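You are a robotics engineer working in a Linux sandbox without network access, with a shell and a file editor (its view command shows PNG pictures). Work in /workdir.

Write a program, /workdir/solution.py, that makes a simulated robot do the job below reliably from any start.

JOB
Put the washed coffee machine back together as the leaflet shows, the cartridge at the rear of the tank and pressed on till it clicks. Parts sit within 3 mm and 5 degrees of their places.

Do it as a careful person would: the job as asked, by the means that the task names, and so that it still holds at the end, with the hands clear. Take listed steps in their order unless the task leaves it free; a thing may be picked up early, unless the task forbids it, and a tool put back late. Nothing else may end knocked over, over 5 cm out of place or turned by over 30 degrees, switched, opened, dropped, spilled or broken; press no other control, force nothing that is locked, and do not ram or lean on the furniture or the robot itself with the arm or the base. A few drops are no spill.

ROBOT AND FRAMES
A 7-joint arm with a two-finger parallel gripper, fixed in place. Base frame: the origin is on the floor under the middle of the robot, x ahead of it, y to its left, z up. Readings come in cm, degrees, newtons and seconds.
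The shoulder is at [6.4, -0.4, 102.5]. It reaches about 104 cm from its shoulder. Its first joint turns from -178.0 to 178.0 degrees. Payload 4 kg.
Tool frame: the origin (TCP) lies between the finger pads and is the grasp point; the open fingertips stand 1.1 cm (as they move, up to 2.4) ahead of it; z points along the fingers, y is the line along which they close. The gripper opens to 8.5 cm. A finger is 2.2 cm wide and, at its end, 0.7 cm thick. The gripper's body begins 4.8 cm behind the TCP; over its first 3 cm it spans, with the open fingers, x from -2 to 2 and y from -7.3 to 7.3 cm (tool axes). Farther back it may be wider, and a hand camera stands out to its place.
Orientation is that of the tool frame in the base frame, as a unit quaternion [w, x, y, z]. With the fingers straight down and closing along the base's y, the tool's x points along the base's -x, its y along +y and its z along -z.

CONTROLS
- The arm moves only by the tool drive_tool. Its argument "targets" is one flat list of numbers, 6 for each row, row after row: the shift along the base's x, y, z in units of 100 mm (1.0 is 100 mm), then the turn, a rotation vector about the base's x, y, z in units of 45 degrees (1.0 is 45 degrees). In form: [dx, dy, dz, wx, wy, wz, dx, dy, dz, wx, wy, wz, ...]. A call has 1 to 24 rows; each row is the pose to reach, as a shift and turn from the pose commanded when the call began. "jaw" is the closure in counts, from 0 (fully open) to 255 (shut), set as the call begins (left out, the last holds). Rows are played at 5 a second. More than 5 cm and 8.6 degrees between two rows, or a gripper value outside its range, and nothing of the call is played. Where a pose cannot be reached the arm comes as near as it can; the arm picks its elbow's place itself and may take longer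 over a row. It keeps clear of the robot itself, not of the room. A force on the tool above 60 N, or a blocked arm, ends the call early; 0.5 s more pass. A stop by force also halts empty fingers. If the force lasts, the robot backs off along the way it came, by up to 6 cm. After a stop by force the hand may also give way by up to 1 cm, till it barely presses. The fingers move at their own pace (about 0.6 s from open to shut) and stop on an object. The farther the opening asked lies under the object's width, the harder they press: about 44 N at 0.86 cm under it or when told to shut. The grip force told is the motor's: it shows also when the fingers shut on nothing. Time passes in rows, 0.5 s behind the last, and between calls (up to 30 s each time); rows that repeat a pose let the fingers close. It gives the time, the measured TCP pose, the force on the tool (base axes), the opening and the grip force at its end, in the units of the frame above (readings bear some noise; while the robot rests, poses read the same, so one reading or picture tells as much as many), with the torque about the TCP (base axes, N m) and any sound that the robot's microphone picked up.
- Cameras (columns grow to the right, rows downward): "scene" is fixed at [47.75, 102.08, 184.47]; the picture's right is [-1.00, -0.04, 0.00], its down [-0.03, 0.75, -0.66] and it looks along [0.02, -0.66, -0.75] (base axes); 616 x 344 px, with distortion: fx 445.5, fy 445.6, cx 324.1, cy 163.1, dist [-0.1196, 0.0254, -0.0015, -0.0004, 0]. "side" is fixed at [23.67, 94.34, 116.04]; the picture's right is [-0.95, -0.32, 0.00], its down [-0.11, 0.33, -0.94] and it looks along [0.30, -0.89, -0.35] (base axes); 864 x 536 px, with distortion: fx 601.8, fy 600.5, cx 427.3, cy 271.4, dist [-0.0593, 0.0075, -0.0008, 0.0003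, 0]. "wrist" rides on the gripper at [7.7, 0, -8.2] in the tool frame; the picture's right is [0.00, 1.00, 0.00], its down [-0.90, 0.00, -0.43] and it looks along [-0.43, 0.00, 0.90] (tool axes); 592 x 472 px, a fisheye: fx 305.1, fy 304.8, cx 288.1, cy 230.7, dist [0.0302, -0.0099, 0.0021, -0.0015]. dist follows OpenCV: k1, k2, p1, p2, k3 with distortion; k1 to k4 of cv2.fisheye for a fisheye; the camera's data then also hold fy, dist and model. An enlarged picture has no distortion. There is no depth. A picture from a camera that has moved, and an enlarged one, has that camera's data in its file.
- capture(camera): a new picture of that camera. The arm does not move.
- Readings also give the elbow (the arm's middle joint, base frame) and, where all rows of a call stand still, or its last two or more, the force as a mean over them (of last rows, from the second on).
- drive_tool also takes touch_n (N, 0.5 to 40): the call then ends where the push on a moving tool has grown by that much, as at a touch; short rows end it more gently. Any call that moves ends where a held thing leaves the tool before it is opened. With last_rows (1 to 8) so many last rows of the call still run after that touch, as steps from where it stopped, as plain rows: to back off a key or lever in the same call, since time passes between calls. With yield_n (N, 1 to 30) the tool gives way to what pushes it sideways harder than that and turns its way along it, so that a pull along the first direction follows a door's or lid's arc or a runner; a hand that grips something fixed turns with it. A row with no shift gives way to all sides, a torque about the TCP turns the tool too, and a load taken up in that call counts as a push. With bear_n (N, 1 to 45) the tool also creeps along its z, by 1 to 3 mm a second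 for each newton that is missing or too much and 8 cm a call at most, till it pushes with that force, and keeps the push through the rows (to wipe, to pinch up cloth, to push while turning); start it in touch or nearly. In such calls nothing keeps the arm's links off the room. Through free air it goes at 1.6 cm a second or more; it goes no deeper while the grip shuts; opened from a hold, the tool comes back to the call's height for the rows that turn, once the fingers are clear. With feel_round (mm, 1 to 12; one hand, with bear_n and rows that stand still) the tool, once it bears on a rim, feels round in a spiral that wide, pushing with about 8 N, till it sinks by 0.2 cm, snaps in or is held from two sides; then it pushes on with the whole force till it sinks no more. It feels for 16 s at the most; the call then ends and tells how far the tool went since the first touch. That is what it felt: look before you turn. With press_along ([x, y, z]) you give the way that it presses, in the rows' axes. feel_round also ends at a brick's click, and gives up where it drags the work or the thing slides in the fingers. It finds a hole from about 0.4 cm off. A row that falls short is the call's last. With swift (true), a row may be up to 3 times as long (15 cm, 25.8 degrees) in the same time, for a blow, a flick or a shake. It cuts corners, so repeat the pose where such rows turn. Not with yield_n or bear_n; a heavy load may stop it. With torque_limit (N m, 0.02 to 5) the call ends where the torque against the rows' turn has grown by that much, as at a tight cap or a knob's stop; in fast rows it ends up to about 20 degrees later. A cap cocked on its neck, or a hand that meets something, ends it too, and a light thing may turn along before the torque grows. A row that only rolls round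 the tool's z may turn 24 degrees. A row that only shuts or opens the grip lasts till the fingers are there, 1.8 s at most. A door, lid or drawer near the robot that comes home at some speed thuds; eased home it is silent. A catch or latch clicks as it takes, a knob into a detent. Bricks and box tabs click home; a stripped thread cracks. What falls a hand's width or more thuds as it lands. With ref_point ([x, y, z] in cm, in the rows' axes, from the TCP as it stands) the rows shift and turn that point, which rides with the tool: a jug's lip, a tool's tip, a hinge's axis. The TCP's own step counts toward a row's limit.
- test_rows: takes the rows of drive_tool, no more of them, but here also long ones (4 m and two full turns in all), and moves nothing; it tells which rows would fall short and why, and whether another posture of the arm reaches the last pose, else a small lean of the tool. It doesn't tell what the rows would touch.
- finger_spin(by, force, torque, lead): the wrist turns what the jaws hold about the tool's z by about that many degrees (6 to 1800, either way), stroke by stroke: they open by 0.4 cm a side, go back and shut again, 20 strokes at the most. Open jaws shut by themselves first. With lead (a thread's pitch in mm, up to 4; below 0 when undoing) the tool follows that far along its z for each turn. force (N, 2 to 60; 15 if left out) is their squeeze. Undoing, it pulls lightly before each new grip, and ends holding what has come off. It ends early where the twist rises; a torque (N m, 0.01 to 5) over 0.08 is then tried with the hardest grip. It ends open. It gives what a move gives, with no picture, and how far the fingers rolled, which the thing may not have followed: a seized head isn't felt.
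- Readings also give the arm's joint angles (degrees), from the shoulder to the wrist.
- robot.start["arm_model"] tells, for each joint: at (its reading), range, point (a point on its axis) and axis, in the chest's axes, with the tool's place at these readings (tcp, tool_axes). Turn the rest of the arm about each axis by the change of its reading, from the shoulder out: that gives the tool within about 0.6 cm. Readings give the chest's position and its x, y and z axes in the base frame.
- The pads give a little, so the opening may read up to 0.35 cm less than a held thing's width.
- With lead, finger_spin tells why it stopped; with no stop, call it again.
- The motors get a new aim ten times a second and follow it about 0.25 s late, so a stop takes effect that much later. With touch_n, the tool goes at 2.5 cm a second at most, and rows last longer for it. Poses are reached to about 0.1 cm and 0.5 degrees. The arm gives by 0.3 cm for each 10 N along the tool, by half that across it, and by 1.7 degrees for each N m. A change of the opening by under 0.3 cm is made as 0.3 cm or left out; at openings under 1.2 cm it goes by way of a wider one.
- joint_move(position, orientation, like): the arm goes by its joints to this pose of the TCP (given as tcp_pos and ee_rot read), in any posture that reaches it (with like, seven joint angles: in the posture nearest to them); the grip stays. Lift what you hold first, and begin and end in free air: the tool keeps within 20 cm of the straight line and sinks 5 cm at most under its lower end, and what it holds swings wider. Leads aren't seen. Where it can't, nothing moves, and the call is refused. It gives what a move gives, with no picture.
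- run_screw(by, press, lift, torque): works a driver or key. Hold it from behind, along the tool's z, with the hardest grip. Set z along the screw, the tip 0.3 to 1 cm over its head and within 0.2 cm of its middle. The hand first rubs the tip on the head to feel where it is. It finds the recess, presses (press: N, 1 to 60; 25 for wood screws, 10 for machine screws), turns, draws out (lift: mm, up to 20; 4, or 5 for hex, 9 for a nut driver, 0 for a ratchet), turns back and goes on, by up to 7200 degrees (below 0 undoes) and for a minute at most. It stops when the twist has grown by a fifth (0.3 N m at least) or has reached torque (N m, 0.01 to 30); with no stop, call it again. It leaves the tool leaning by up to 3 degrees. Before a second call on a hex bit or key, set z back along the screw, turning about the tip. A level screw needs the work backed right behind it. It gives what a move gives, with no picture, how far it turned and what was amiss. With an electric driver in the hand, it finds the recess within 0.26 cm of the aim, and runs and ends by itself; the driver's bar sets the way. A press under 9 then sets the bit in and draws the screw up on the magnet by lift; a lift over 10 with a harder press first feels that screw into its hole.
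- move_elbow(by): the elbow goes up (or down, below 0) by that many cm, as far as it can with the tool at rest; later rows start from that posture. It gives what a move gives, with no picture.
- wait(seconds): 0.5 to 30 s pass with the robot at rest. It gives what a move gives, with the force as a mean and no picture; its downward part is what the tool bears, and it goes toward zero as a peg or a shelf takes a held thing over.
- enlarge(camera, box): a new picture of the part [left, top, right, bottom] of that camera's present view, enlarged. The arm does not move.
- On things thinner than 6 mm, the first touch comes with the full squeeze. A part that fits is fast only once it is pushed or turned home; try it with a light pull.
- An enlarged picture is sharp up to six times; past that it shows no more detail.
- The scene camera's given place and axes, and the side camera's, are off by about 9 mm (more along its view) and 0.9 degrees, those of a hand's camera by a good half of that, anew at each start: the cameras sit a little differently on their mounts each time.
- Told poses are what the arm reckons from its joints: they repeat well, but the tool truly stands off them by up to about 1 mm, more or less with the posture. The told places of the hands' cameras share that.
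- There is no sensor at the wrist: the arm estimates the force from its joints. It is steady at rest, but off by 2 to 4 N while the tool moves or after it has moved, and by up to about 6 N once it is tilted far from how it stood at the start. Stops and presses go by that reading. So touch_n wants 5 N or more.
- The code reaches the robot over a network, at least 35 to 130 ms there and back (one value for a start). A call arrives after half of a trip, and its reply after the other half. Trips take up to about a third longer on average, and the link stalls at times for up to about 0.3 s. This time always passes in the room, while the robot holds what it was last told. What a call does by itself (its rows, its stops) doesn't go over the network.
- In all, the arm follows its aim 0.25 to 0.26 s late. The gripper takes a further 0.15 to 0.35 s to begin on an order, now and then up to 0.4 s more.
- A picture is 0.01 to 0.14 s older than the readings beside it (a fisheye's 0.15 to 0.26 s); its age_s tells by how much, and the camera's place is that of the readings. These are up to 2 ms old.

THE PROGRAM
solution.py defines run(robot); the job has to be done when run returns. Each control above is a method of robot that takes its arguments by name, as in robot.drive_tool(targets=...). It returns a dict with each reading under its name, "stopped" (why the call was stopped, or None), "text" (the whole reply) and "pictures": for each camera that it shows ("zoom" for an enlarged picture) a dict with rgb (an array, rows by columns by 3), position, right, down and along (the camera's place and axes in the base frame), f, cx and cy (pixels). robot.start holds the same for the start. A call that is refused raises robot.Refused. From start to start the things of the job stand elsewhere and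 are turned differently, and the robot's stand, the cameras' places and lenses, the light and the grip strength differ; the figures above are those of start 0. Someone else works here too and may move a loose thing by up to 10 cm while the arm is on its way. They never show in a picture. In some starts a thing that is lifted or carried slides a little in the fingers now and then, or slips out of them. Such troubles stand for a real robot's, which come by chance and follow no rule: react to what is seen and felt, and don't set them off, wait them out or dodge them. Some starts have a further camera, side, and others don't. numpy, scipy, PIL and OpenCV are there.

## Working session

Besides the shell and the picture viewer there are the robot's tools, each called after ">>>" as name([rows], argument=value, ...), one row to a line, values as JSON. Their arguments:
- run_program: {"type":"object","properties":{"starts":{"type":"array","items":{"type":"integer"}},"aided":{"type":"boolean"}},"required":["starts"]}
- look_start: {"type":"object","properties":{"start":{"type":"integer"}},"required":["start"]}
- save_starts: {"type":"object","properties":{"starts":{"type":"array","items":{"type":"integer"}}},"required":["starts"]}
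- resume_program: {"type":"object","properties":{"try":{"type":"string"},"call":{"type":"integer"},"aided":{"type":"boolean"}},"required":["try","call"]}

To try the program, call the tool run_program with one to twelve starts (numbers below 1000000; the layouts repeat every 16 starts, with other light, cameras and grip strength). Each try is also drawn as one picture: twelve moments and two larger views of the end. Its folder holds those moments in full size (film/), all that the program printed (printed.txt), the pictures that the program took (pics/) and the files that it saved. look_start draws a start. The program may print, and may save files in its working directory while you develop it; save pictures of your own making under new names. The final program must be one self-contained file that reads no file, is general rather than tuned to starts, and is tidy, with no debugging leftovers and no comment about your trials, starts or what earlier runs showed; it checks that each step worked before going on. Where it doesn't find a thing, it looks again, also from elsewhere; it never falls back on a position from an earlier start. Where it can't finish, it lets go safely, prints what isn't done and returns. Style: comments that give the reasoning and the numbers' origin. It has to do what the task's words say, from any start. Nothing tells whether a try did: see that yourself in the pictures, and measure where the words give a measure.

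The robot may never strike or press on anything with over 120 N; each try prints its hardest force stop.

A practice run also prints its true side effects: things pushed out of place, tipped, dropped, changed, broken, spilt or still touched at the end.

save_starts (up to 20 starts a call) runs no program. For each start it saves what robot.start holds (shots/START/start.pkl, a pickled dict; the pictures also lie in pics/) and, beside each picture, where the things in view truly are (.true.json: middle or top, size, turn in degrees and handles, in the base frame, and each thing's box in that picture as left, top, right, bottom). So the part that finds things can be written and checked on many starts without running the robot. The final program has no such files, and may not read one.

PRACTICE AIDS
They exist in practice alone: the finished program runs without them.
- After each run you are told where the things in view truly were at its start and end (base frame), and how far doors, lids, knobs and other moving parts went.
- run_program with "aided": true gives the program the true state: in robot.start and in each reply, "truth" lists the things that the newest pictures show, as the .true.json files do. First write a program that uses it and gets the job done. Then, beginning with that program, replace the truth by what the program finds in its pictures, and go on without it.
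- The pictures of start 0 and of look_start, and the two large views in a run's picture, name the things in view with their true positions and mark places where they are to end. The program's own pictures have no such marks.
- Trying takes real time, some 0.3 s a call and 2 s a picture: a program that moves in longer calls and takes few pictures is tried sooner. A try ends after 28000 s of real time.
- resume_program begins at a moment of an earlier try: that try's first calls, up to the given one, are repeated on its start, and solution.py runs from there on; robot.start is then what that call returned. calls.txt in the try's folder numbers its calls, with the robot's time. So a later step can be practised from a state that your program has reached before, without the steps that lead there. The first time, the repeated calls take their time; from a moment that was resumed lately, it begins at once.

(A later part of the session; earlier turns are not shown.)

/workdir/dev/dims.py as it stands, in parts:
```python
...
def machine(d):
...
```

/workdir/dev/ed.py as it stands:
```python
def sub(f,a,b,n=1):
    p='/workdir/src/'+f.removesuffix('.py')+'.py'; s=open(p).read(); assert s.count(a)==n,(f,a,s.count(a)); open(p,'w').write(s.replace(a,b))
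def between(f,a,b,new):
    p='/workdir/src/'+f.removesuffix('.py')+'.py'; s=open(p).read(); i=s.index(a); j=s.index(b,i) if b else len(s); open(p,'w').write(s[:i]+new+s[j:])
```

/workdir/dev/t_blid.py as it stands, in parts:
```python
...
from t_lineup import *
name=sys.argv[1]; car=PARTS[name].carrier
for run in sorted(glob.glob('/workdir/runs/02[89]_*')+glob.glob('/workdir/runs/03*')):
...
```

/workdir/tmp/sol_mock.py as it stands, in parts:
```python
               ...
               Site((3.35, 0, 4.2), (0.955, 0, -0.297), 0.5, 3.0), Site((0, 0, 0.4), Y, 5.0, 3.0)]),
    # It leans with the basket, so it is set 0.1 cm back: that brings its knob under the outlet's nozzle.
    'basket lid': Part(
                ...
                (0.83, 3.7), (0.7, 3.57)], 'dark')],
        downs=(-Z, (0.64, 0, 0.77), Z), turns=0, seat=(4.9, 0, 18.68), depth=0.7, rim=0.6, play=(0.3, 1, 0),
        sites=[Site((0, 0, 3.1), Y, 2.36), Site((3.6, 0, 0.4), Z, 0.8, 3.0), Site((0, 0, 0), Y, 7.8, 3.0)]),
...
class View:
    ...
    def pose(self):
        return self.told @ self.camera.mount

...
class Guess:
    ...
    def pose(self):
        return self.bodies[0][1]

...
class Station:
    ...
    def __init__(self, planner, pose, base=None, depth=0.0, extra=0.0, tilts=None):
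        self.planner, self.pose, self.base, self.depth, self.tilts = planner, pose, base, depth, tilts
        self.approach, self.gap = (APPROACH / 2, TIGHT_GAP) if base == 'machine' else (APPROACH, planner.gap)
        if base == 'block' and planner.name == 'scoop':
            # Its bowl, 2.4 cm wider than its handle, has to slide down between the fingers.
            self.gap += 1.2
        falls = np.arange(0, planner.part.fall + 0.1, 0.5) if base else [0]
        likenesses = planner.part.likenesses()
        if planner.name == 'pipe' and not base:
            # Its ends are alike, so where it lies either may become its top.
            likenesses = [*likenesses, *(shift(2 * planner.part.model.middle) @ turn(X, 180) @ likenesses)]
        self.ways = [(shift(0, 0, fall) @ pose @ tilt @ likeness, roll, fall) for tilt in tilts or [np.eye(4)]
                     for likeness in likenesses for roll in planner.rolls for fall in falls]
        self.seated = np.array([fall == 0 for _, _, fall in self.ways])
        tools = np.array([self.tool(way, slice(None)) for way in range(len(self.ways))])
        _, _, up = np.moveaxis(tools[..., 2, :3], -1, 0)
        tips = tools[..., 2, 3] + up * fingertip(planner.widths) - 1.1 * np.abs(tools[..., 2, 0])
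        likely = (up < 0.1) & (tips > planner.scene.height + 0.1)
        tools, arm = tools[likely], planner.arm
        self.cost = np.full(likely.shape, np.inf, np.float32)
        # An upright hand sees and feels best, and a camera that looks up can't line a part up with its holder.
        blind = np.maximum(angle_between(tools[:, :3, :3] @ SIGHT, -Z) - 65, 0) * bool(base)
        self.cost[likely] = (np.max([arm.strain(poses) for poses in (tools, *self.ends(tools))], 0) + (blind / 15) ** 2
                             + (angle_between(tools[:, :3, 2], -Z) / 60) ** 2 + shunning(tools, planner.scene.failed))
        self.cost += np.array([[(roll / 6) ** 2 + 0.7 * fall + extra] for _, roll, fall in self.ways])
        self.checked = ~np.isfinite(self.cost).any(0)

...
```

```bash
cd /workdir/dev && cat > /tmp/e1.py <<'EOF'
from ed import *
sub('b_parts','''so it is set 0.1 cm back: that''','''so it is set a little back: that''')
sub('b_parts','seat=(4.9, 0, 18.68)','seat=(4.95, 0, 18.68)')
sub('f_plan','''        self.cost += np.array([[(roll / 6) ** 2''','''        if base == 'machine' and planner.name == 'basket lid':
            # It meets the leaning basket with its back edge first, and would swing in pads that close across the machine.
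            self.cost[likely] += (tools[:, :3, 1] @ pose[:3, 1]) ** 2
        self.cost += np.array([[(roll / 6) ** 2''')
EOF
PYTHONPATH=. python3 /tmp/e1.py; python3 t_blid.py 'jug lid' | cut -d'|' -f1,2 | sed 's/true carrier  est//'; cd ..; W=200 ./lg 029_start1131 296 322 'open_to|glide|joint|fit machine|travel|view' | head -70
```

```text
1107 398   | aim [ 0. -0.] true [0.03 0.  ] moved [0.03 0.  ] lean 40 y 15
1110 369   | aim [0. 0.] true [ 0.   -0.07] moved [ 0.   -0.07] lean 4 y 30
1111 340   | aim [-0. -0.] true [0.05 0.03] moved [0.05 0.03] lean 30 y 14
1113 277   | aim [0. 0.] true [-0.02  0.04] moved [-0.02  0.04] lean 0 y 90
1114 323   | aim [0. 0.] true [0.   0.07] moved [0.   0.07] lean 20 y 105
1116 301   | aim [-0.  0.] true [-0.1   0.01] moved [-0.1   0.01] lean 10 y 60
1117 237   | aim [0. 0.] true [ 0.   -0.01] moved [ 0.   -0.01] lean 30 y 30
1118 247   | aim [ 0. -0.] true [-0.1   0.03] moved [-0.1   0.03] lean 29 y 60
1119 277   | aim [-0. -0.] true [ 0.1  -0.11] moved [ 0.1  -0.11] lean 30 y 139
1120 239   | aim [-0.  0.] true [-0.05 -0.01] moved [-0.05 -0.01] lean 20 y 59
1121 299   | aim [0. 0.] true [0.02 0.03] moved [0.02 0.03] lean 30 y 60
1122 263   | aim [-0. -0.] true [ 0.04 -0.11] moved [ 0.04 -0.11] lean 10 y 30
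1123 244   | aim [-0.  0.] true [-0.03  0.08] moved [-0.03  0.08] lean 40 y 15
1124 252   | aim [-0.  0.] true [ 0.02 -0.06] moved [ 0.02 -0.06] lean 10 y 105
1126 257   | aim [ 0. -0.] true [0.   0.03] moved [0.   0.03] lean 10 y 165
1127 265   | aim [ 0. -0.] true [-0.01  0.11] moved [-0.01  0.11] lean 31 y 14
1129 259   | aim [-0.  0.] true [-0.02  0.04] moved [-0.02  0.04] lean 0 y 75
1131 307   | aim [-0.  0.] true [-0.03 -0.08] moved [-0.03 -0.08] lean 20 y 75
1131 343   | aim [-0. -0.] true [ 0.03 -0.  ] moved [ 0.03 -0.  ] lean 0 y 135
1135 278   | aim [-0. -0.] true [ 0.   -0.01] moved [ 0.   -0.01] lean 31 y 135
[ 296 608.2] . drive 2 [67.77 29.05 91.6 ] F [-2. -0.9 -0.8] w 3.2 q [ 19 52 -1 50 -13 71 63] 
[ 298 610.7] < refit 0.11768939968619574 machine: d[-0.17 -0.02 -0.06] yaw -0.3 tilt 0.0/0 (0.2s)
[ 299 610.7] fit outlet arm sup 0.65 n 59 moved [ 0.01 -0.05 0. ] [-0. 0. -1.19]
[ 300 612.4] . drive 3 {'touch_n': 12.0} [58.49 37.67 89.71] F [-0.7 -0.8 -0.7] w 3.2 q [ 26 53 -1 55 -20 73 96] 
[ 300 612.4] > line_up jug lid
[ 301 612.4] > refit_held
[ 301 612.4] fit jug lid sup 0.77 n 329 moved [-0.04 0.01 -0.01] [ 0.09 0.09 -0.07]
[ 301 612.4] fit jug lid sup 0.77 n 328 moved [-0.05 0.01 -0.01] [ 0.03 0.2 -0.52]
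[ 301 612.4] < refit_held True jug lid: d[ 0. -0.14 -0.08] yaw 0.0 tilt 0.4/0 (0.1s)
[ 301 612.4] < refit 0.19075226699775388 machine: d[-0.08 -0.12 -0.06] yaw -0.5 tilt 0.0/0 (0.1s)
[ 301 612.4] < line_up None jug lid: d[ 0. -0.14 -0.08] yaw 0.0 tilt 0.4/0; machine: d[-0.08 -0.12 -0.06] yaw -0.5 tilt 0.0/0 (0.2s)
[ 302 613.8] . drive 3 [58.56 37.56 89.71] F [-0.3 -1.1 0. ] w 3.2 q [ 26 53 0 54 -20 74 95] 
[ 302 613.8] > lower jug lid
[ 303 615.9] . drive 8 {'touch_n': 7.0} [58.49 37.64 88.4 ] F [-0.1 -0.7 3. ] w 3.2 q [ 26 54 -1 55 -20 72 96] 
[ 304 618.1] . drive 9 {'touch_n': 7.0} [58.57 37.55 88.14] F [-0.9 -0.3 0.9] w 3.2 q [ 26 54 -1 55 -20 72 96] TOUCH@8
[ 304 618.1] < lower 0 (0.0s)
[ 304 618.1] > let_go
[ 305 620.0] . drive 5 {'jaw': 138} [58.58 37.56 88.15] F [-0.72 0.05 0.13] w 3.87 q [ 26 54 -1 55 -20 72 96] 
[ 306 621.8] . drive 6 [59.04 36.65 90.96] F [-0.7 -1.5 0.6] w 3.87 q [ 25 52 -1 52 -20 76 95] 
[ 306 621.8] < put jug lid: d[ 0.06 -0.22 -2.06] yaw 0.0 tilt 0.0/0; machine: d[-0.08 -0.12 -0.06] yaw -0.5 tilt 0.0/0 (1.4s)
[ 306 621.8] > sits jug lid
[ 307 621.8] > measure jug lid
[ 307 621.8] > settle jug lid
[ 307 621.8] fit jug lid sup 0.66 n 390 moved [-0.02 0.03 0. ] [-0. 0. -0.]
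[ 307 621.8] fit jug lid sup 0.66 n 389 moved [-0.02 0.03 0. ] [-0. 0. -0.]
[ 307 621.8] fit jug lid sup 0.66 n 390 moved [ 0.24 -0.51 0. ] [-0. 0. -0.]
[ 307 621.8] fit jug lid sup 0.66 n 389 moved [-0.28 0.57 0. ] [-0. 0. -0.]
[ 307 621.8] fit jug lid sup 0.66 n 390 moved [0.52 0.29 0. ] [-0. 0. -0.]
[ 307 621.8] fit jug lid sup 0.66 n 389 moved [-0.56 -0.23 0. ] [-0. -0. -0.]
[ 307 621.8] < settle 0.6592253988345788 jug lid: d[-0.06 -0.09 -0.46] yaw 0.0 tilt 0.0/6 (0.2s)
[ 307 621.8] fit jug lid sup 0.85 n 451 moved [ 0. -0.03 0.37] [ 4.7 3.27 -0.01]
[ 307 621.8] fit jug lid sup 0.84 n 433 moved [ 0. -0.03 0.37] [ 4.65 3.3 -0.01]
[ 307 621.8] < measure (np.float64(0.8476113993211781), np.False_) jug lid: d[-0.05 -0.12 -0.09] yaw 0.0 tilt 5.7/6 (0.2s)
[ 308 623.2] . drive 2 [59.07 36.66 94. ] F [-0.6 -1.2 -1.8] w 3.87 q [ 25 51 -1 49 -19 80 94] 
[ 310 631.2] . drive 5 {'jaw': 0} [ 53.27 34.57 102.49] F [-0.18 -0.53 0.76] w 8.51 q [37 31 0 70 1 68 -7] 
[ 311 631.9] . drive 1 {'touch_n': 12.0} [ 53.17 34.59 102.59] F [-0.5 -1.7 1.9] w 8.51 q [37 31 0 69 2 69 -7] 
[ 314 635.8] . drive 1 {'touch_n': 12.0} [ 53.12 29.39 100.49] F [-1.3 -0.4 0.7] w 8.51 q [ 17 23 1 97 -42 48 -24] 
[ 318 642.6] . drive 1 {'touch_n': 12.0} [ 49.53 31.97 100.07] F [-0.5 -1.6 1.8] w 8.51 q [ 43 15 -3 110 42 26 34] 
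[ 319 642.6] < refit 0.0908100261761649 machine: d[-0.12 -0.13 -0.06] yaw -0.3 tilt 0.0/0 (2.5s)
[ 319 642.6] > measure jug lid
[ 319 642.6] > settle jug lid
[ 319 642.6] fit jug lid sup 0.50 n 1006 moved [-0.05 0. 0. ] [-0. 0. -0.]
[ 319 642.6] fit jug lid sup 0.50 n 1010 moved [-0.04 0. 0. ] [-0. -0. -0.]
[ 319 642.6] fit jug lid sup 0.50 n 1011 moved [ 0.21 -0.53 0. ] [-0. -0. -0.]
[ 319 642.6] fit jug lid sup 0.50 n 1005 moved [-0.3 0.54 0. ] [-0. -0. 0.]
[ 319 642.6] fit jug lid sup 0.50 n 1009 moved [0.49 0.26 0. ] [-0. -0. -0.]
[ 319 642.6] fit jug lid sup 0.50 n 1008 moved [-0.58 -0.26 0. ] [-0. 0. -0.]
[ 319 642.6] < settle 0 jug lid: d[-0.07 -0.12 -0.46] yaw 0.0 tilt 0.0/6 (0.4s)
[ 319 642.6] fit jug lid sup 0.77 n 1028 moved [-0.03 -0.04 0.54] [4.27 4.27 0.09]
[ 319 642.6] fit jug lid sup 0.77 n 1027 moved [-0.03 -0.04 0.54] [4.3 4.26 0.04]
[ 319 642.6] < measure (np.float64(0.7694721014185933), np.False_) jug lid: d[-0.1 -0.16 0.08] yaw 0.0 tilt 6.0/6 (0.6s)
[ 319 642.6] < sits False jug lid: d[-0.1 -0.16 0.08] yaw 0.0 tilt 6.0/6 (3.9s)
[ 319 642.6] PRINT The jug lid doesn't sit well and is set right.
[ 319 642.6] > take jug lid
[ 319 642.6] > next_step
[ 319 642.6] < next_step machine[6 c0.1] machine[0 c0.2] grips [0. 0. 1.4]a90w3.2/c0.7 (0.6s)
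[ 321 652.6] . drive 5 {'jaw': 141} [58.81 37.24 93.83] F [ 0.51 -0.93 -0.13] w 3.84 q [32 54 0 42 -6 86 99] 
[ 322 652.6] < refit 0.04925172362976699 machine: d[-0.12 -0.08 -0.06] yaw -0.3 tilt 0.0/0 (0.2s)
```

```bash
cd /workdir; W=220 ./lg 029_start1135 560 636 'open_to|glide|joint|fit machine|travel|view|fit outlet|fit pipe|fit basket|drive.*F \[[- 0-9.]*\] w [0-9.]* q [^]]*\] *$' | grep -v "fit [a-z ]* sup" | head -90
```

```text
[ 560 1198.5] < refit 0.15036597523858936 outlet arm: d[ 0.02 -0.03 -0.02] yaw -0.5 tilt 0.0/0 (0.0s)
[ 560 1198.5] < tell_ends None outlet arm: d[ 0.02 -0.03 -0.02] yaw -0.5 tilt 0.0/0 (0.8s)
[ 560 1198.5] > next_step
[ 560 1198.5] < next_step t[20 c0.7] machine[20 c0.3] grips [7.02 0. 1.25]a-90w2.2/c0.3 (0.0s)
[ 564 1212.8] < refit 0.10341209323590207 outlet arm: d[ 0.05 -0.12 -0.02] yaw -0.4 tilt 0.0/0 (0.0s)
[ 567 1218.3] < refit 0.02311606190217709 outlet arm: d[ 0.04 -0.13 -0.02] yaw -0.5 tilt 0.0/0 (0.0s)
[ 569 1221.5] < refit 0.18706177254169903 outlet arm: d[ 0.09 0.04 -0.02] yaw -0.5 tilt 0.0/0 (0.0s)
[ 573 1227.9] > refit_held
[ 573 1227.9] < refit_held True outlet arm: d[ 0.05 0.03 -0.02] yaw -0.7 tilt 0.5/0 (0.0s)
[ 573 1227.9] < take outlet arm: d[ 0.05 0.03 -0.02] yaw -0.7 tilt 0.5/0; machine: d[ 0.08 -0.02 -0.02] yaw -0.6 tilt 0.0/0 (1.8s)
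[ 573 1227.9] > put outlet arm
[ 573 1227.9] > next_step
[ 573 1227.9] < next_step machine[19 c0.3] grips [ 6.96 -0.03 1.29]a-90w2.2/c0.0 (0.0s)
[ 579 1241.0] < refit 0.18106335642894592 machine: d[ 0.01 -0.07 -0.02] yaw -0.3 tilt 0.0/0 (0.4s)
[ 581 1242.5] > line_up outlet arm
[ 582 1242.5] > refit_held
[ 582 1242.5] < refit_held True outlet arm: d[ 0.03 -0.1 0.15] yaw 0.0 tilt 0.5/1 (0.0s)
[ 582 1242.5] < refit 0.41070679945806754 machine: d[ 0.13 0.17 -0.02] yaw -0.8 tilt 0.0/0 (0.3s)
[ 582 1242.5] > settle pipe
[ 582 1242.5] < settle 0 pipe: d[ 0.21 0.2 -0.02] yaw 0.0 tilt 0.0/0 (0.0s)
[ 582 1242.5] > settle basket lid
[ 582 1242.5] < settle 0.7586665991985563 basket lid: d[0.07 0.12 0.01] yaw 0.0 tilt 0.1/1 (0.0s)
[ 582 1242.5] < line_up None outlet arm: d[ 0.03 -0.1 0.15] yaw 0.0 tilt 0.5/1; pipe: d[ 0.21 0.2 -0.02] yaw 0.0 tilt 0.0/0 (0.4s)
[ 583 1244.3] > lower outlet arm
[ 585 1249.3] . drive 9 {'touch_n': 7.0} [76.83 17.16 99.95] F [-0.3 -0.9 0.4] w 2.2 q [ 16 47 0 46 6 66 -19] TOUCH@9
[ 585 1249.3] < lower 0 (0.0s)
[ 585 1249.3] > let_go
[ 587 1253.1] < put outlet arm: d[-0.04 0.01 -2.52] yaw -0.6 tilt 0.0/1; machine: d[ 0.13 0.17 -0.02] yaw -0.8 tilt 0.0/0 (1.9s)
[ 587 1253.1] > sits outlet arm
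[ 588 1253.1] > measure outlet arm
[ 588 1253.1] > settle outlet arm
[ 588 1253.1] < settle 0.7458234443354944 outlet arm: d[ 0.02 -0.02 -0.41] yaw -0.3 tilt 1.0/11 (0.0s)
[ 588 1253.1] < measure (np.float64(0.7458234443354944), np.True_) outlet arm: d[ 0.02 -0.02 -0.41] yaw -0.3 tilt 1.0/11 (0.1s)
[ 588 1253.1] < sits True outlet arm: d[ 0.02 -0.02 -0.41] yaw -0.3 tilt 1.0/11 (0.1s)
[ 599 1270.5] < refit 0.4145619990672493 machine: d[ 0.06 -0.04 -0.02] yaw -0.1 tilt 0.0/0 (5.5s)
[ 599 1270.5] > measure tank
[ 599 1270.5] > settle tank
[ 599 1270.5] < settle 0.764419561711516 tank: d[ 0.04 -0.01 -0.02] yaw -0.1 tilt 0.0/0 (0.1s)
[ 599 1270.5] < measure (np.float64(0.764419561711516), np.True_) tank: d[ 0.04 -0.01 -0.02] yaw -0.1 tilt 0.0/0 (0.2s)
[ 599 1270.5] > measure tank lid
[ 599 1270.5] > settle tank lid
[ 599 1270.5] < settle 0.7752997416898597 tank lid: d[ 0.09 -0.07 0.05] yaw 0.0 tilt 0.0/0 (0.1s)
[ 599 1270.5] < measure (np.float64(0.7752997416898597), np.True_) tank lid: d[ 0.09 -0.07 0.05] yaw 0.0 tilt 0.0/0 (0.2s)
[ 599 1270.5] > measure jug
[ 599 1270.5] > settle jug
[ 599 1270.5] < settle 0.7511133839124823 jug: d[-0.09 -0.14 0.01] yaw -0.9 tilt 0.0/0 (0.1s)
[ 599 1270.5] < measure (np.float64(0.7511133839124823), np.True_) jug: d[-0.09 -0.14 0.01] yaw -0.9 tilt 0.0/0 (0.2s)
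[ 599 1270.5] > measure bracket
[ 599 1270.5] > settle bracket
[ 599 1270.5] < settle 0.7446116806937917 bracket: d[ 0.09 -0.07 -0.08] yaw -0.0 tilt 1.5/1 (0.1s)
[ 599 1270.5] < measure (np.float64(0.7446116806937917), np.True_) bracket: d[ 0.09 -0.07 -0.08] yaw -0.0 tilt 1.5/1 (0.3s)
[ 599 1270.5] > measure basket lid
[ 599 1270.5] > settle basket lid
[ 599 1270.5] < settle 0.7487506936853824 basket lid: d[ 0.12 -0.04 0.01] yaw 0.0 tilt 0.9/1 (0.1s)
[ 599 1270.5] < measure (np.float64(0.8229779107764214), np.True_) basket lid: d[ 0.19 -0.02 -0.09] yaw 0.0 tilt 1.2/1 (0.2s)
[ 599 1270.5] > measure outlet arm
[ 599 1270.5] > settle outlet arm
[ 599 1270.5] < settle 0 outlet arm: d[-0.06 -0.25 -0.41] yaw 0.4 tilt 1.0/11 (0.4s)
[ 599 1270.5] < measure (np.float64(0.7821062849733537), np.False_) outlet arm: d[ 0.1 -0.05 -0.04] yaw -0.4 tilt 10.0/11 (0.6s)
[ 599 1270.5] > sits outlet arm
[ 600 1270.5] > measure outlet arm
[ 600 1270.5] > settle outlet arm
[ 600 1270.5] < settle 0 outlet arm: d[ 0.1 -0.05 -0.04] yaw -0.4 tilt 10.0/11 (0.2s)
[ 600 1270.5] < measure (np.float64(0.8512166627966762), np.False_) outlet arm: d[ 0.02 -0.01 0.07] yaw -0.5 tilt 10.6/11 (0.2s)
[ 610 1295.1] < refit 0.02028513239786917 machine: d[ 0.08 -0.04 -0.02] yaw -0.1 tilt 0.0/0 (1.5s)
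[ 610 1295.1] > measure outlet arm
[ 610 1295.1] > settle outlet arm
[ 610 1295.1] < settle 0 outlet arm: d[ 0.12 -0.06 -0.04] yaw -0.4 tilt 10.0/11 (0.4s)
[ 610 1295.1] < measure (np.float64(0.8894242427751117), np.False_) outlet arm: d[ 0.08 -0.07 0.02] yaw -0.5 tilt 11.4/11 (0.5s)
[ 610 1295.1] < sits False outlet arm: d[ 0.08 -0.07 0.02] yaw -0.5 tilt 11.4/11 (2.8s)
[ 610 1295.1] PRINT The outlet arm doesn't sit well and is set right.
[ 610 1295.1] > take outlet arm
[ 610 1295.1] > next_step
[ 610 1295.1] < next_step machine[27 c0.2] machine[30 c0.2] grips [7.75 0. 0.27]a-90w2.2/c0.0 (0.0s)
[ 613 1303.9] < refit 0.05893931384753581 machine: d[ 0.03 -0.06 -0.02] yaw -0.1 tilt 0.0/0 (0.5s)
[ 616 1306.4] < refit 0.16940952453960376 outlet arm: d[ 0.08 -0.11 0.06] yaw -0.4 tilt 11.0/11 (0.0s)
[ 618 1308.2] < refit 0.05815256134845364 outlet arm: d[ 0.07 -0.07 0.07] yaw -0.4 tilt 10.9/11 (0.0s)
[ 622 1315.0] > refit_held
[ 622 1315.0] < refit_held True outlet arm: d[ 0.03 -0.08 0.1 ] yaw -0.2 tilt 10.6/11 (0.0s)
[ 622 1315.0] < take outlet arm: d[ 0.03 -0.08 0.1 ] yaw -0.2 tilt 10.6/11; machine: d[ 0.03 -0.06 -0.02] yaw -0.1 tilt 0.0/0 (0.8s)
[ 622 1315.0] > put outlet arm
[ 622 1315.0] > next_step
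[ 622 1315.0] < next_step machine[30 c0.2] grips [7.79 0.01 0.28]a-90w2.2/c0.0 (0.0s)
[ 624 1316.9] < refit 0.1053636168138673 machine: d[ 0.06 -0.01 -0.02] yaw -0.3 tilt 0.0/0 (0.4s)
[ 626 1318.5] > line_up outlet arm
[ 627 1318.5] > refit_held
[ 627 1318.5] < refit_held True outlet arm: d[ 0.03 -0.21 -0.01] yaw -0.5 tilt 0.5/1 (0.0s)
[ 627 1318.5] < refit 0.0951608322695363 machine: d[ 0.11 -0.09 -0.02] yaw -0.3 tilt 0.0/0 (0.3s)
[ 627 1318.5] > settle pipe
[ 627 1318.5] < settle 0 pipe: d[ 0.18 -0.03 -0.02] yaw 0.0 tilt 0.0/0 (0.0s)
```

```bash
cd /workdir/dev && sed -i "s/name=sys.argv\[1\]; car=PARTS\[name\].carrier/name=sys.argv[1]; car=sys.argv[2] if len(sys.argv)>2 else PARTS[name].carrier/" t_blid.py && python3 t_blid.py 'jug lid' jug | sed 's/ | aim.*true/ lid/; s/moved.*//' ; cd ..;  W=220 ./lg 029_start1135 578 583 'open_to|glide|joint|travel' | grep "fit machine\|view"
```

```text
1107 398 true carrier [0.12 0.08] est [ 1.8  -0.03] lid [0.03 0.  ] 
1110 369 true carrier [ 0.17 -0.14] est [ 1.89 -0.08] lid [ 0.   -0.07] 
1111 340 true carrier [0.16 0.01] est [ 1.83 -0.01] lid [0.05 0.03] 
1113 277 true carrier [ 0.17 -0.02] est [1.86 0.04] lid [-0.02  0.04] 
1114 323 true carrier [0.17 0.04] est [1.94 0.02] lid [0.   0.07] 
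1116 301 true carrier [0.17 0.08] est [ 1.85 -0.01] lid [-0.1   0.01] 
1117 237 true carrier [0.16 0.12] est [1.84 0.07] lid [ 0.   -0.01] 
1118 247 true carrier [0.07 0.06] est [1.88 0.05] lid [-0.1   0.03] 
1119 277 true carrier [0.26 0.22] est [1.83 0.02] lid [ 0.1  -0.11] 
1120 239 true carrier [ 0.04 -0.04] est [ 1.84 -0.02] lid [-0.05 -0.01] 
1121 299 true carrier [ 0.11 -0.07] est [1.83 0.05] lid [0.02 0.03] 
1122 263 true carrier [0.1 0. ] est [1.8 0.1] lid [ 0.04 -0.11] 
1123 244 true carrier [0.04 0.02] est [ 1.81 -0.  ] lid [-0.03  0.08] 
1124 252 true carrier [0.09 0.  ] est [ 1.78 -0.  ] lid [ 0.02 -0.06] 
1126 257 true carrier [ 0.07 -0.04] est [ 1.86 -0.01] lid [0.   0.03] 
1127 265 true carrier [ 0.07 -0.05] est [ 1.85 -0.  ] lid [-0.01  0.11] 
1129 259 true carrier [ 0.17 -0.02] est [ 1.85 -0.  ] lid [-0.02  0.04] 
1131 307 true carrier [ 0.12 -0.08] est [1.91 0.02] lid [-0.03 -0.08] 
1131 343 true carrier [ 0.12 -0.08] est [1.91 0.02] lid [ 0.03 -0.  ] 
1135 278 true carrier [0.17 0.02] est [1.77 0.02] lid [ 0.   -0.01] 
[ 579 1241.0] view 579
[ 579 1241.0] > refit machine
[ 579 1241.0] fit machine sup 0.84 n 287 moved [-0.07 -0.05 0. ] [0. 0. 0.33]
[ 579 1241.0] fit machine sup 0.84 n 287 moved [-0.07 -0.05 0. ] [0. 0. 0.31]
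[ 580 1241.0] view 580
[ 582 1242.5] view 582
[ 582 1242.5] > refit machine
[ 582 1242.5] fit machine sup 0.75 n 232 moved [0.12 0.23 0. ] [ 0. -0. -0.52]
[ 582 1242.5] fit machine sup 0.74 n 235 moved [0.13 0.24 0. ] [ 0. -0. -0.54]
```

```bash
cd /workdir && ./mocks 2 3; cat tmp/mocks.txt; ./dv
```

```text
3:       1 3 calls 331 pics 155 sim 718 real 46
2:       1 2 calls 328 pics 155 sim 714 real 52
2688 lines
```

>>> run_program(starts=[1125,1128,1130,1132,1133,1134,1139,1142,1143,1147], aided=true)

```text
start 1125: the program ran to its end; ended at 937 s after 511 calls; force stops 0; side effects: none; picture: runs/030_start1125/film.png
truly, at the start (base frame, cm): coffee machine middle [54.5, 1.5, 82.5], turned -90.0 degrees; water tank middle [61.8, 20.2, 79.0], turned 82.0 degrees; riser pipe middle [36.3, 34.7, 80.2], turned -93.0 degrees; tank lid middle [68.9, 32.4, 75.2], turned 2.0 degrees; coffee jug middle [62.4, -20.2, 78.0], turned -93.0 degrees; jug lid middle [62.5, -33.7, 75.1], turned -101.0 degrees; mixing tube middle [36.0, 27.8, 78.6], turned -93.0 degrees; basket bracket middle [41.3, -12.5, 75.4], turned -87.0 degrees; filter basket middle [37.2, -38.5, 77.0], turned 12.0 degrees; mesh filter middle [67.1, -47.3, 76.3], turned -128.0 degrees; basket lid middle [49.9, -28.6, 75.8], turned -77.0 degrees; outlet arm middle [37.9, 6.5, 75.2], turned -15.0 degrees; coffee scoop middle [66.6, 3.0, 74.9], turned 23.0 degrees; filter cartridge middle [46.9, 23.0, 75.3], turned 79.0 degrees; drying block middle [36.0, 27.8, 75.6], turned -93.0 degrees
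truly, at the end (base frame, cm): coffee machine middle [54.5, 1.5, 82.5], turned -90.0 degrees; water tank middle [54.5, 10.1, 90.0], turned -90.0 degrees; riser pipe middle [54.4, 10.1, 91.2], turned -90.0 degrees; tank lid middle [54.5, 10.1, 95.6], turned -90.0 degrees; coffee jug middle [54.5, -5.4, 80.6], turned -90.0 degrees; jug lid middle [54.5, -3.4, 85.0], turned 109.0 degrees; mixing tube middle [54.5, -3.5, 82.8], turned -90.0 degrees; basket bracket middle [54.5, -1.1, 89.3], turned -90.0 degrees; filter basket middle [54.5, -3.4, 90.2], turned 101.0 degrees; mesh filter middle [54.5, -3.4, 90.0], turned -10.0 degrees; basket lid middle [54.5, -3.4, 94.5], turned -79.0 degrees; outlet arm middle [54.5, 3.4, 97.0], turned -90.0 degrees; coffee scoop middle [49.2, 3.7, 81.3], turned -91.0 degrees; filter cartridge middle [57.7, 10.1, 89.8], turned -168.0 degrees
[509] The coffee machine is together again.
[511] OFF: 
[511] calls 511 time 936.5 cpu 106

start 1128: the program ran to its end; ended at 1187 s after 608 calls; force stops 0; side effects: none; picture: runs/030_start1128/film.png
truly, at the start (base frame, cm): coffee machine middle [61.1, 0.8, 82.5], turned -74.0 degrees; water tank middle [59.5, 23.9, 79.0], turned -176.0 degrees; riser pipe middle [44.8, 22.8, 80.2], turned -85.0 degrees; tank lid middle [75.7, 34.5, 75.2], turned -146.0 degrees; coffee jug middle [65.9, -22.6, 78.0], turned -94.0 degrees; jug lid middle [66.0, -35.0, 75.1], turned -90.0 degrees; mixing tube middle [45.4, 15.9, 78.6], turned -85.0 degrees; basket bracket middle [42.3, -3.2, 75.4], turned -91.0 degrees; filter basket middle [38.8, -26.5, 77.0], turned 29.0 degrees; mesh filter middle [61.4, -49.8, 76.3], turned 155.0 degrees; basket lid middle [53.0,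 -37.2, 75.8], turned -68.0 degrees; outlet arm middle [51.3, 44.0, 75.2], turned 120.0 degrees; coffee scoop middle [38.9, 39.9, 74.9], turned 151.0 degrees; filter cartridge middle [40.5, 33.2, 75.3], turned -104.0 degrees; drying block middle [45.4, 15.9, 75.6], turned -85.0 degrees
truly, at the end (base frame, cm): coffee machine middle [61.1, 0.8, 82.5], turned -74.0 degrees; water tank middle [58.8, 8.9, 90.0], turned -74.0 degrees; riser pipe middle [58.8, 8.9, 91.2], turned 120.0 degrees; tank lid middle [58.8, 8.9, 95.6], turned 106.0 degrees; coffee jug middle [63.1, -5.8, 80.6], turned -74.0 degrees; jug lid middle [62.4, -4.0, 85.0], turned 61.0 degrees; mixing tube middle [62.5, -4.0, 82.8], turned 63.0 degrees; basket bracket middle [61.8, -1.7, 89.3], turned -74.0 degrees; filter basket middle [62.4, -3.9, 90.2], turned 104.0 degrees; mesh filter middle [62.4, -3.9, 90.0], turned -48.0 degrees; basket lid middle [62.4, -3.9, 94.5], turned 81.0 degrees; outlet arm middle [51.3, 44.0, 75.2], turned 120.0 degrees; coffee scoop middle [55.5, 1.5, 81.3], turned -76.0 degrees; filter cartridge middle [61.9, 9.8, 89.8], turned 22.0 degrees
[133] Trying again: the block is not where it was.
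[539] Trying again: the outlet arm is not where it was.
[605] Stopping: the outlet arm is nowhere to be seen.
[606] Not done: outlet arm.
[608] OFF: outlet arm [-42.48   2.49 -21.9 ] yaw -166 tilt 0
[608] calls 608 time 1186.8 cpu 201

start 1130: the program ran to its end; ended at 975 s after 503 calls; force stops 0; side effects: none; picture: runs/030_start1130/film.png
truly, at the start (base frame, cm): coffee machine middle [59.4, -6.3, 82.5], turned -92.0 degrees; water tank middle [59.0, 15.4, 79.0], turned -98.0 degrees; riser pipe middle [42.6, 33.8, 80.2], turned -98.0 degrees; tank lid middle [72.1, 30.9, 75.2], turned 95.0 degrees; coffee jug middle [63.6, -32.6, 78.0], turned -172.0 degrees; jug lid middle [66.9, -45.9, 75.1], turned -67.0 degrees; mixing tube middle [41.7, 26.9, 78.6], turned -98.0 degrees; basket bracket middle [40.5, -17.9, 75.4], turned -147.0 degrees; filter basket middle [44.6, -32.5, 77.0], turned -70.0 degrees; mesh filter middle [42.3, 1.2, 76.3], turned -84.0 degrees; basket lid middle [52.8, -45.2, 75.8], turned -96.0 degrees; outlet arm middle [75.8, 15.7, 75.2], turned 81.0 degrees; coffee scoop middle [49.8, 13.2, 74.9], turned -3.0 degrees; filter cartridge middle [65.9, 40.5, 75.3], turned -52.0 degrees; drying block middle [41.7, 26.9, 75.6], turned -98.0 degrees
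truly, at the end (base frame, cm): coffee machine middle [59.4, -6.3, 82.5], turned -92.0 degrees; water tank middle [59.7, 2.2, 90.0], turned -92.0 degrees; riser pipe middle [59.6, 2.2, 91.2], turned -92.0 degrees; tank lid middle [59.7, 2.3, 95.6], turned 88.0 degrees; coffee jug middle [59.2, -13.3, 80.6], turned -92.0 degrees; jug lid middle [59.1, -11.3, 85.0], turned -9.0 degrees; mixing tube middle [59.2, -11.3, 82.8], turned 178.0 degrees; basket bracket middle [59.3, -8.9, 89.3], turned -92.0 degrees; filter basket middle [59.3, -11.2, 90.2], turned 23.0 degrees; mesh filter middle [59.2, -11.3, 90.0], turned 79.0 degrees; basket lid middle [59.2, -11.2, 94.5], turned -98.0 degrees; outlet arm middle [59.4, -4.5, 97.0], turned -92.0 degrees; coffee scoop middle [54.3, -4.0, 81.2], turned -93.0 degrees; filter cartridge middle [62.9, 2.1, 89.8], turned -176.0 degrees
truly, parts that move: microwave start button slides from 0 (shut) to 2 (open) mm: -0 at the start, -0 to -0 on the way, -0 at the end
[501] The coffee machine is together again.
[503] OFF: 
[503] calls 503 time 974.4 cpu 102

start 1132: the program ran to its end; ended at 994 s after 515 calls; force stops 0; side effects: none; picture: runs/030_start1132/film.png
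truly, at the start (base frame, cm): coffee machine middle [67.9, 17.8, 82.5], turned -89.0 degrees; water tank middle [74.9, 36.6, 79.0], turned -98.0 degrees; riser pipe middle [50.2, 52.2, 80.2], turned -85.0 degrees; tank lid middle [65.5, 57.0, 75.2], turned 8.0 degrees; coffee jug middle [76.6, -3.3, 78.0], turned 8.0 degrees; jug lid middle [65.5, -34.3, 75.1], turned -176.0 degrees; mixing tube middle [50.9, 45.2, 78.6], turned -85.0 degrees; basket bracket middle [51.9, -0.4, 75.4], turned -91.0 degrees; filter basket middle [52.3, -19.1, 77.0], turned 108.0 degrees; mesh filter middle [63.0, -0.4, 76.3], turned -95.0 degrees; basket lid middle [72.4, -16.9, 75.8], turned -99.0 degrees; outlet arm middle [51.7, 23.1, 75.2], turned -140.0 degrees; coffee scoop middle [48.4, 35.5, 75.1], turned -166.0 degrees; filter cartridge middle [62.0, 42.1, 75.3], turned 67.0 degrees; drying block middle [50.9, 45.2, 75.6], turned -85.0 degrees
truly, at the end (base frame, cm): coffee machine middle [67.9, 17.8, 82.5], turned -89.0 degrees; water tank middle [67.7, 26.4, 90.0], turned -89.0 degrees; riser pipe middle [67.7, 26.3, 91.2], turned -179.0 degrees; tank lid middle [67.7, 26.3, 95.6], turned -89.0 degrees; coffee jug middle [68.0, 11.0, 80.6], turned -89.0 degrees; jug lid middle [68.0, 12.8, 85.0], turned 166.0 degrees; mixing tube middle [68.0, 12.8, 82.8], turned -88.0 degrees; basket bracket middle [68.0, 15.2, 89.3], turned -89.0 degrees; filter basket middle [68.0, 12.9, 90.2], turned 176.0 degrees; mesh filter middle [68.0, 12.7, 90.0], turned 39.0 degrees; basket lid middle [68.0, 12.9, 94.5], turned -25.0 degrees; outlet arm middle [67.8, 19.6, 97.0], turned -89.0 degrees; coffee scoop middle [62.7, 19.9, 81.2], turned -90.0 degrees; filter cartridge middle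 [70.9, 26.4, 89.8], turned 115.0 degrees
truly, parts that move: microwave start button slides from 0 (shut) to 2 (open) mm: -0 at the start, -0 to -0 on the way, -0 at the end
[73] Trying again: the cartridge is not where it was.
[513] The coffee machine is together again.
[515] OFF: 
[515] calls 515 time 994.1 cpu 104

start 1133: the program ran to its end; ended at 1026 s after 515 calls; force stops 0; side effects: none; picture: runs/030_start1133/film.png
truly, at the start (base frame, cm): coffee machine middle [67.3, 0.5, 82.5], turned -91.0 degrees; water tank middle [66.3, 19.5, 79.0], turned -74.0 degrees; riser pipe middle [49.3, 29.8, 80.2], turned -81.0 degrees; tank lid middle [53.2, 3.8, 75.2], turned 150.0 degrees; coffee jug middle [79.6, -21.8, 78.0], turned 171.0 degrees; jug lid middle [76.7, -43.4, 75.1], turned 121.0 degrees; mixing tube middle [50.3, 22.9, 78.6], turned -81.0 degrees; basket bracket middle [52.4, -11.7, 75.4], turned -92.0 degrees; filter basket middle [52.9, -26.2, 77.0], turned -81.0 degrees; mesh filter middle [64.2, -22.4, 76.3], turned -95.0 degrees; basket lid middle [62.1, -42.0, 75.8], turned -143.0 degrees; outlet arm middle [78.1, 26.6, 75.2], turned 112.0 degrees; coffee scoop middle [79.3, 7.9, 74.9], turned -45.0 degrees; filter cartridge middle [60.4, 46.3, 75.3], turned -41.0 degrees; drying block middle [50.3, 22.9, 75.6], turned -81.0 degrees
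truly, at the end (base frame, cm): coffee machine middle [67.3, 0.5, 82.5], turned -91.0 degrees; water tank middle [67.4, 8.9, 90.0], turned -90.0 degrees; riser pipe middle [67.4, 9.0, 91.2], turned 179.0 degrees; tank lid middle [67.4, 9.0, 95.6], turned 90.0 degrees; coffee jug middle [67.3, -6.5, 80.6], turned -91.0 degrees; jug lid middle [67.3, -4.4, 85.0], turned -178.0 degrees; mixing tube middle [67.3, -4.4, 82.8], turned -90.0 degrees; basket bracket middle [67.3, -2.1, 89.3], turned -91.0 degrees; filter basket middle [67.3, -4.4, 90.2], turned -82.0 degrees; mesh filter middle [67.2, -4.5, 90.0], turned 112.0 degrees; basket lid middle [67.3, -4.4, 94.5], turned -70.0 degrees; outlet arm middle [67.3, 2.3, 97.0], turned -90.0 degrees; coffee scoop middle [62.2, 2.8, 81.2], turned -91.0 degrees; filter cartridge middle [70.6, 8.9, 89.7], turned 170.0 degrees
truly, parts that move: microwave start button slides from 0 (shut) to 2 (open) mm: -0 at the start, -0 to -0 on the way, -0 at the end
[513] The coffee machine is together again.
[515] OFF: 
[515] calls 515 time 1025.2 cpu 114

start 1134: the program ran to its end; ended at 916 s after 503 calls; force stops 0; side effects: none; picture: runs/030_start1134/film.png
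truly, at the start (base frame, cm): coffee machine middle [68.9, -3.2, 82.5], turned -88.0 degrees; water tank middle [71.7, 20.4, 79.0], turned 69.0 degrees; riser pipe middle [60.5, 30.1, 80.2], turned -93.0 degrees; tank lid middle [56.7, 43.0, 75.2], turned 159.0 degrees; coffee jug middle [77.4, -27.1, 78.0], turned 20.0 degrees; jug lid middle [79.6, -43.4, 75.1], turned -172.0 degrees; mixing tube middle [60.1, 23.1, 78.6], turned -93.0 degrees; basket bracket middle [52.6, -10.9, 75.4], turned -76.0 degrees; filter basket middle [50.3, -37.6, 77.0], turned -121.0 degrees; mesh filter middle [62.3, -24.7, 76.3], turned -82.0 degrees; basket lid middle [63.5, -45.7, 75.8], turned 175.0 degrees; outlet arm middle [80.1, 5.1, 75.2], turned -93.0 degrees; coffee scoop middle [47.8, 7.1, 74.9], turned 28.0 degrees; filter cartridge middle [48.5, 19.5, 75.3], turned -24.0 degrees; drying block middle [60.1, 23.1, 75.6], turned -93.0 degrees
truly, at the end (base frame, cm): coffee machine middle [68.9, -3.2, 82.5], turned -88.0 degrees; water tank middle [68.7, 5.4, 90.0], turned -88.0 degrees; riser pipe middle [68.7, 5.3, 91.2], turned -178.0 degrees; tank lid middle [68.7, 5.3, 95.6], turned 92.0 degrees; coffee jug middle [69.2, -10.1, 80.6], turned -88.0 degrees; jug lid middle [69.1, -8.2, 85.0], turned -77.0 degrees; mixing tube middle [69.1, -8.2, 82.8], turned -88.0 degrees; basket bracket middle [69.0, -5.8, 89.3], turned -88.0 degrees; filter basket middle [69.1, -8.1, 90.2], turned -93.0 degrees; mesh filter middle [69.1, -8.1, 90.0], turned 74.0 degrees; basket lid middle [69.0, -8.1, 94.5], turned -139.0 degrees; outlet arm middle [68.9, -1.4, 97.0], turned -88.0 degrees; coffee scoop middle [63.7, -1.2, 81.2], turned -89.0 degrees; filter cartridge middle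 [71.9, 5.5, 89.7], turned 174.0 degrees
truly, parts that move: microwave start button slides from 0 (shut) to 2 (open) mm: -0 at the start, -0 to -0 on the way, -0 at the end
[501] The coffee machine is together again.
[503] OFF: 
[503] calls 503 time 916.1 cpu 99

start 1139: the program ran to its end; ended at 1066 s after 592 calls; force stops 0; side effects: none; picture: runs/030_start1139/film.png
truly, at the start (base frame, cm): coffee machine middle [69.2, 29.6, 82.5], turned -41.0 degrees; water tank middle [58.2, 47.9, 79.0], turned -60.0 degrees; riser pipe middle [29.5, 34.4, 80.2], turned -49.0 degrees; tank lid middle [47.3, 55.0, 75.2], turned -109.0 degrees; coffee jug middle [86.3, 11.6, 78.0], turned -52.0 degrees; jug lid middle [98.2, 5.9, 75.1], turned 136.0 degrees; mixing tube middle [34.2, 29.2, 78.6], turned -49.0 degrees; basket bracket middle [60.1, 4.7, 75.4], turned -45.0 degrees; filter basket middle [71.7, -7.2, 77.0], turned -40.0 degrees; mesh filter middle [67.1, 11.3, 76.3], turned -46.0 degrees; basket lid middle [88.8, -10.7, 75.8], turned -68.0 degrees; outlet arm middle [52.6, 21.8, 75.2], turned -41.0 degrees; coffee scoop middle [47.2, 11.9, 74.9], turned -31.0 degrees; filter cartridge middle [46.2, 39.3, 75.3], turned 59.0 degrees
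truly, at the end (base frame, cm): coffee machine middle [69.2, 29.6, 82.5], turned -41.0 degrees; water tank middle [62.8, 35.1, 90.0], turned -41.0 degrees; riser pipe middle [62.8, 35.1, 91.2], turned -10.0 degrees; tank lid middle [62.8, 35.1, 95.6], turned -41.0 degrees; coffee jug middle [74.6, 25.0, 80.6], turned -40.0 degrees; jug lid middle [73.1, 26.3, 85.0], turned -163.0 degrees; mixing tube middle [73.1, 26.3, 82.8], turned -35.0 degrees; basket bracket middle [71.2, 27.9, 89.3], turned -41.0 degrees; filter basket middle [73.0, 26.4, 90.2], turned -22.0 degrees; mesh filter middle [73.0, 26.3, 90.0], turned 49.0 degrees; basket lid middle [73.0, 26.3, 94.5], turned -17.0 degrees; outlet arm middle [67.9, 30.7, 97.0], turned -41.0 degrees; coffee scoop middle [64.2, 27.1, 81.2], turned -42.0 degrees; filter cartridge middle [64.9, 37.5, 89.8], turned -121.0 degrees
[191] Trying again: the tank lid is not where it was.
[301] The jug lid doesn't sit well and is set right.
[590] The coffee machine is together again.
[592] OFF: jug [ 0.26  0.07 -0.03] yaw 1 tilt 0
[592] calls 592 time 1065.2 cpu 104

start 1142: the program ran to its end; ended at 383 s after 205 calls; force stops 0; side effects: cm cartridge is still touched; picture: runs/030_start1142/film.png
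truly, at the start (base frame, cm): coffee machine middle [67.3, 10.4, 82.5], turned 92.0 degrees; water tank middle [83.9, 12.7, 79.0], turned -13.0 degrees; riser pipe middle [49.9, 41.8, 80.2], turned -96.0 degrees; tank lid middle [86.4, 30.0, 75.2], turned -83.0 degrees; coffee jug middle [75.8, -11.3, 78.0], turned -78.0 degrees; jug lid middle [67.5, -42.5, 75.1], turned -105.0 degrees; mixing tube middle [49.2, 34.8, 78.6], turned -96.0 degrees; basket bracket middle [54.0, -11.6, 75.4], turned -92.0 degrees; filter basket middle [49.6, -31.3, 77.0], turned 144.0 degrees; mesh filter middle [64.2, -9.7, 76.3], turned 85.0 degrees; basket lid middle [67.5, -25.7, 75.8], turned 170.0 degrees; outlet arm middle [51.5, 10.5, 75.2], turned -134.0 degrees; coffee scoop middle [54.0, 20.8, 74.9], turned -62.0 degrees; filter cartridge middle [64.6, 35.7, 75.3], turned 75.0 degrees
truly, at the end (base frame, cm): coffee machine middle [67.3, 10.4, 82.5], turned 92.0 degrees; water tank middle [59.8, 1.4, 118.3], turned 99.0 degrees; riser pipe middle [49.9, 41.8, 80.2], turned -96.0 degrees; tank lid middle [86.4, 30.0, 75.2], turned -83.0 degrees; coffee jug middle [75.8, -11.3, 78.0], turned -78.0 degrees; jug lid middle [67.5, -42.5, 75.1], turned -105.0 degrees; mixing tube middle [49.2, 34.8, 78.6], turned -96.0 degrees; basket bracket middle [54.0, -11.6, 75.4], turned -92.0 degrees; filter basket middle [49.6, -31.3, 77.0], turned 144.0 degrees; mesh filter middle [64.2, -9.7, 76.3], turned 85.0 degrees; basket lid middle [67.5, -25.7, 75.8], turned 170.0 degrees; outlet arm middle [51.5, 10.5, 75.2], turned -134.0 degrees; coffee scoop middle [54.0, 20.8, 74.9], turned -62.0 degrees; filter cartridge middle [58.0, 0.9, 116.0], turned -135.0 degrees
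truly, parts that move: microwave start button slides from 0 (shut) to 2 (open) mm: -0 at the start, -0 to -0 on the way, -0 at the end
[132] Trying again: the cartridge doesn't click.
[140] Trying again: the hand met something on its way down.
[203] Stopping: the machine is nowhere to be seen.
[203] ^^^^^^^^^^^^
  File "solution.py", line 2291, in put
    station, pose, tool, _, _ = Planner(arm, scene, name, (self.grip, width)).next_step(self.seat(name), to_seat)
                                                                                        ~~~~~~~~~^^^^^^
  File "solution.py", line 2155, in seat
    pose = poses['machine'] @ part.seat
           ~~~~~^^^^^^^^^^^
KeyError: 'machine'

[205] OFF: tank [-0.23  7.81 28.3 ] yaw 7 tilt 49; cartridge [-0.67  6.43 26.3 ] yaw 0 tilt 46; pipe [ 40.49  16.29 -11.  ] yaw 0 tilt 0; tank lid [ 27.42 -19.77 -20.47] yaw 5 tilt 0; jug [-28.82  -7.74  -2.63] yaw -170 tilt 0; jug lid [-57.87   1.65  -9.9 ] yaw 0 tilt 0; tube [20.02 17.24 -4.2 ] yaw 0 tilt 0; bracket [-24.12  14.06 -13.99] yaw 176 tilt 0; basket [-46.06  19.14 -13.27] yaw 0 tilt 0; mesh [-24.98   3.8  -13.73] yaw 0 tilt 0; basket lid [-41.03   1.06 -18.73] yaw 0 tilt 0; scoop [13.06 18.13 -6.4 ] yaw -154 tilt 90; outlet arm [  2.4   15.79 -21.9 ] yaw 134 tilt 0
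[205] calls 205 time 380.2 cpu 50

start 1143: the program ran to its end; ended at 1028 s after 523 calls; force stops 0; side effects: none; picture: runs/030_start1143/film.png
truly, at the start (base frame, cm): coffee machine middle [50.3, 38.7, 82.5], turned -34.0 degrees; water tank middle [40.1, 59.4, 79.0], turned -155.0 degrees; riser pipe middle [15.1, 52.1, 80.2], turned -46.0 degrees; tank lid middle [27.6, 74.7, 75.2], turned 67.0 degrees; coffee jug middle [75.7, 29.1, 78.0], turned -43.0 degrees; jug lid middle [87.2, 16.7, 75.1], turned 92.0 degrees; mixing tube middle [20.0, 47.0, 78.6], turned -46.0 degrees; basket bracket middle [47.7, 16.2, 75.4], turned -49.0 degrees; filter basket middle [57.8, 2.3, 77.0], turned 85.0 degrees; mesh filter middle [64.9, 22.6, 76.3], turned 127.0 degrees; basket lid middle [74.7, 7.5, 75.8], turned -110.0 degrees; outlet arm middle [31.0, 27.3, 75.2], turned 137.0 degrees; coffee scoop middle [33.8, 31.9, 74.9], turned -133.0 degrees; filter cartridge middle [21.9, 58.7, 75.3], turned -112.0 degrees; drying block middle [20.0, 47.0, 75.6], turned -46.0 degrees
truly, at the end (base frame, cm): coffee machine middle [50.3, 38.8, 82.5], turned -34.0 degrees; water tank middle [43.3, 43.6, 90.0], turned -34.0 degrees; riser pipe middle [43.3, 43.6, 91.2], turned -34.0 degrees; tank lid middle [43.4, 43.6, 95.6], turned -34.0 degrees; coffee jug middle [56.1, 34.9, 80.6], turned -35.0 degrees; jug lid middle [54.4, 36.0, 85.0], turned 160.0 degrees; mixing tube middle [54.4, 36.0, 82.8], turned 132.0 degrees; basket bracket middle [52.5, 37.3, 89.3], turned -34.0 degrees; filter basket middle [54.4, 36.0, 90.2], turned -53.0 degrees; mesh filter middle [54.5, 36.1, 90.0], turned -24.0 degrees; basket lid middle [54.5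, 36.0, 94.5], turned -6.0 degrees; outlet arm middle [48.8, 39.8, 97.0], turned -34.0 degrees; coffee scoop middle [45.6, 35.7, 81.2], turned -35.0 degrees; filter cartridge middle [45.1, 46.3, 89.8], turned -148.0 degrees
[486] The outlet arm doesn't sit well and is set right.
[521] The coffee machine is together again.
[523] OFF: 
[523] calls 523 time 1028.2 cpu 103

start 1147: the program ran to its end; ended at 991 s after 526 calls; force stops 0; side effects: none; picture: runs/030_start1147/film.png
truly, at the start (base frame, cm): coffee machine middle [55.3, 41.6, 82.5], turned -49.0 degrees; water tank middle [39.2, 52.9, 79.0], turned 149.0 degrees; riser pipe middle [18.0, 51.6, 80.2], turned -40.0 degrees; tank lid middle [35.5, 70.0, 75.2], turned -26.0 degrees; coffee jug middle [77.2, 29.6, 78.0], turned -69.0 degrees; jug lid middle [84.6, 13.1, 75.1], turned 99.0 degrees; mixing tube middle [23.3, 47.1, 78.6], turned -40.0 degrees; basket bracket middle [47.3, 18.2, 75.4], turned -47.0 degrees; filter basket middle [59.3, 4.7, 77.0], turned -75.0 degrees; mesh filter middle [63.8, 20.8, 76.3], turned -63.0 degrees; basket lid middle [73.8, -4.2, 75.8], turned -175.0 degrees; outlet arm middle [36.6, 30.7, 75.2], turned -171.0 degrees; coffee scoop middle [6.9, 58.1, 74.9], turned 58.0 degrees; filter cartridge middle [15.4, 66.5, 75.3], turned -176.0 degrees; drying block middle [23.3, 47.1, 75.6], turned -40.0 degrees
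truly, at the end (base frame, cm): coffee machine middle [55.3, 41.6, 82.5], turned -49.0 degrees; water tank middle [49.7, 48.1, 90.0], turned -49.0 degrees; riser pipe middle [49.7, 48.0, 91.2], turned -139.0 degrees; tank lid middle [49.8, 48.1, 95.6], turned -50.0 degrees; coffee jug middle [59.9, 36.4, 80.6], turned -49.0 degrees; jug lid middle [58.6, 37.9, 85.0], turned 37.0 degrees; mixing tube middle [58.6, 37.9, 82.8], turned 175.0 degrees; basket bracket middle [57.0, 39.6, 89.3], turned -49.0 degrees; filter basket middle [58.6, 37.9, 90.2], turned 147.0 degrees; mesh filter middle [58.6, 37.8, 90.0], turned 89.0 degrees; basket lid middle [58.6, 37.9, 94.5], turned -72.0 degrees; outlet arm middle [54.1, 43.0, 97.0], turned -49.0 degrees; coffee scoop middle [49.8, 39.8, 81.3], turned -49.0 degrees; filter cartridge middle [52.2, 50.2, 89.8], turned -131.0 degrees
truly, parts that move: microwave start button slides from 0 (shut) to 2 (open) mm: -0 at the start, -0 to -0 on the way, -0 at the end
[252] The jug lid doesn't sit well and is set right.
[524] The coffee machine is together again.
[526] OFF: 
[526] calls 526 time 990.6 cpu 95
```

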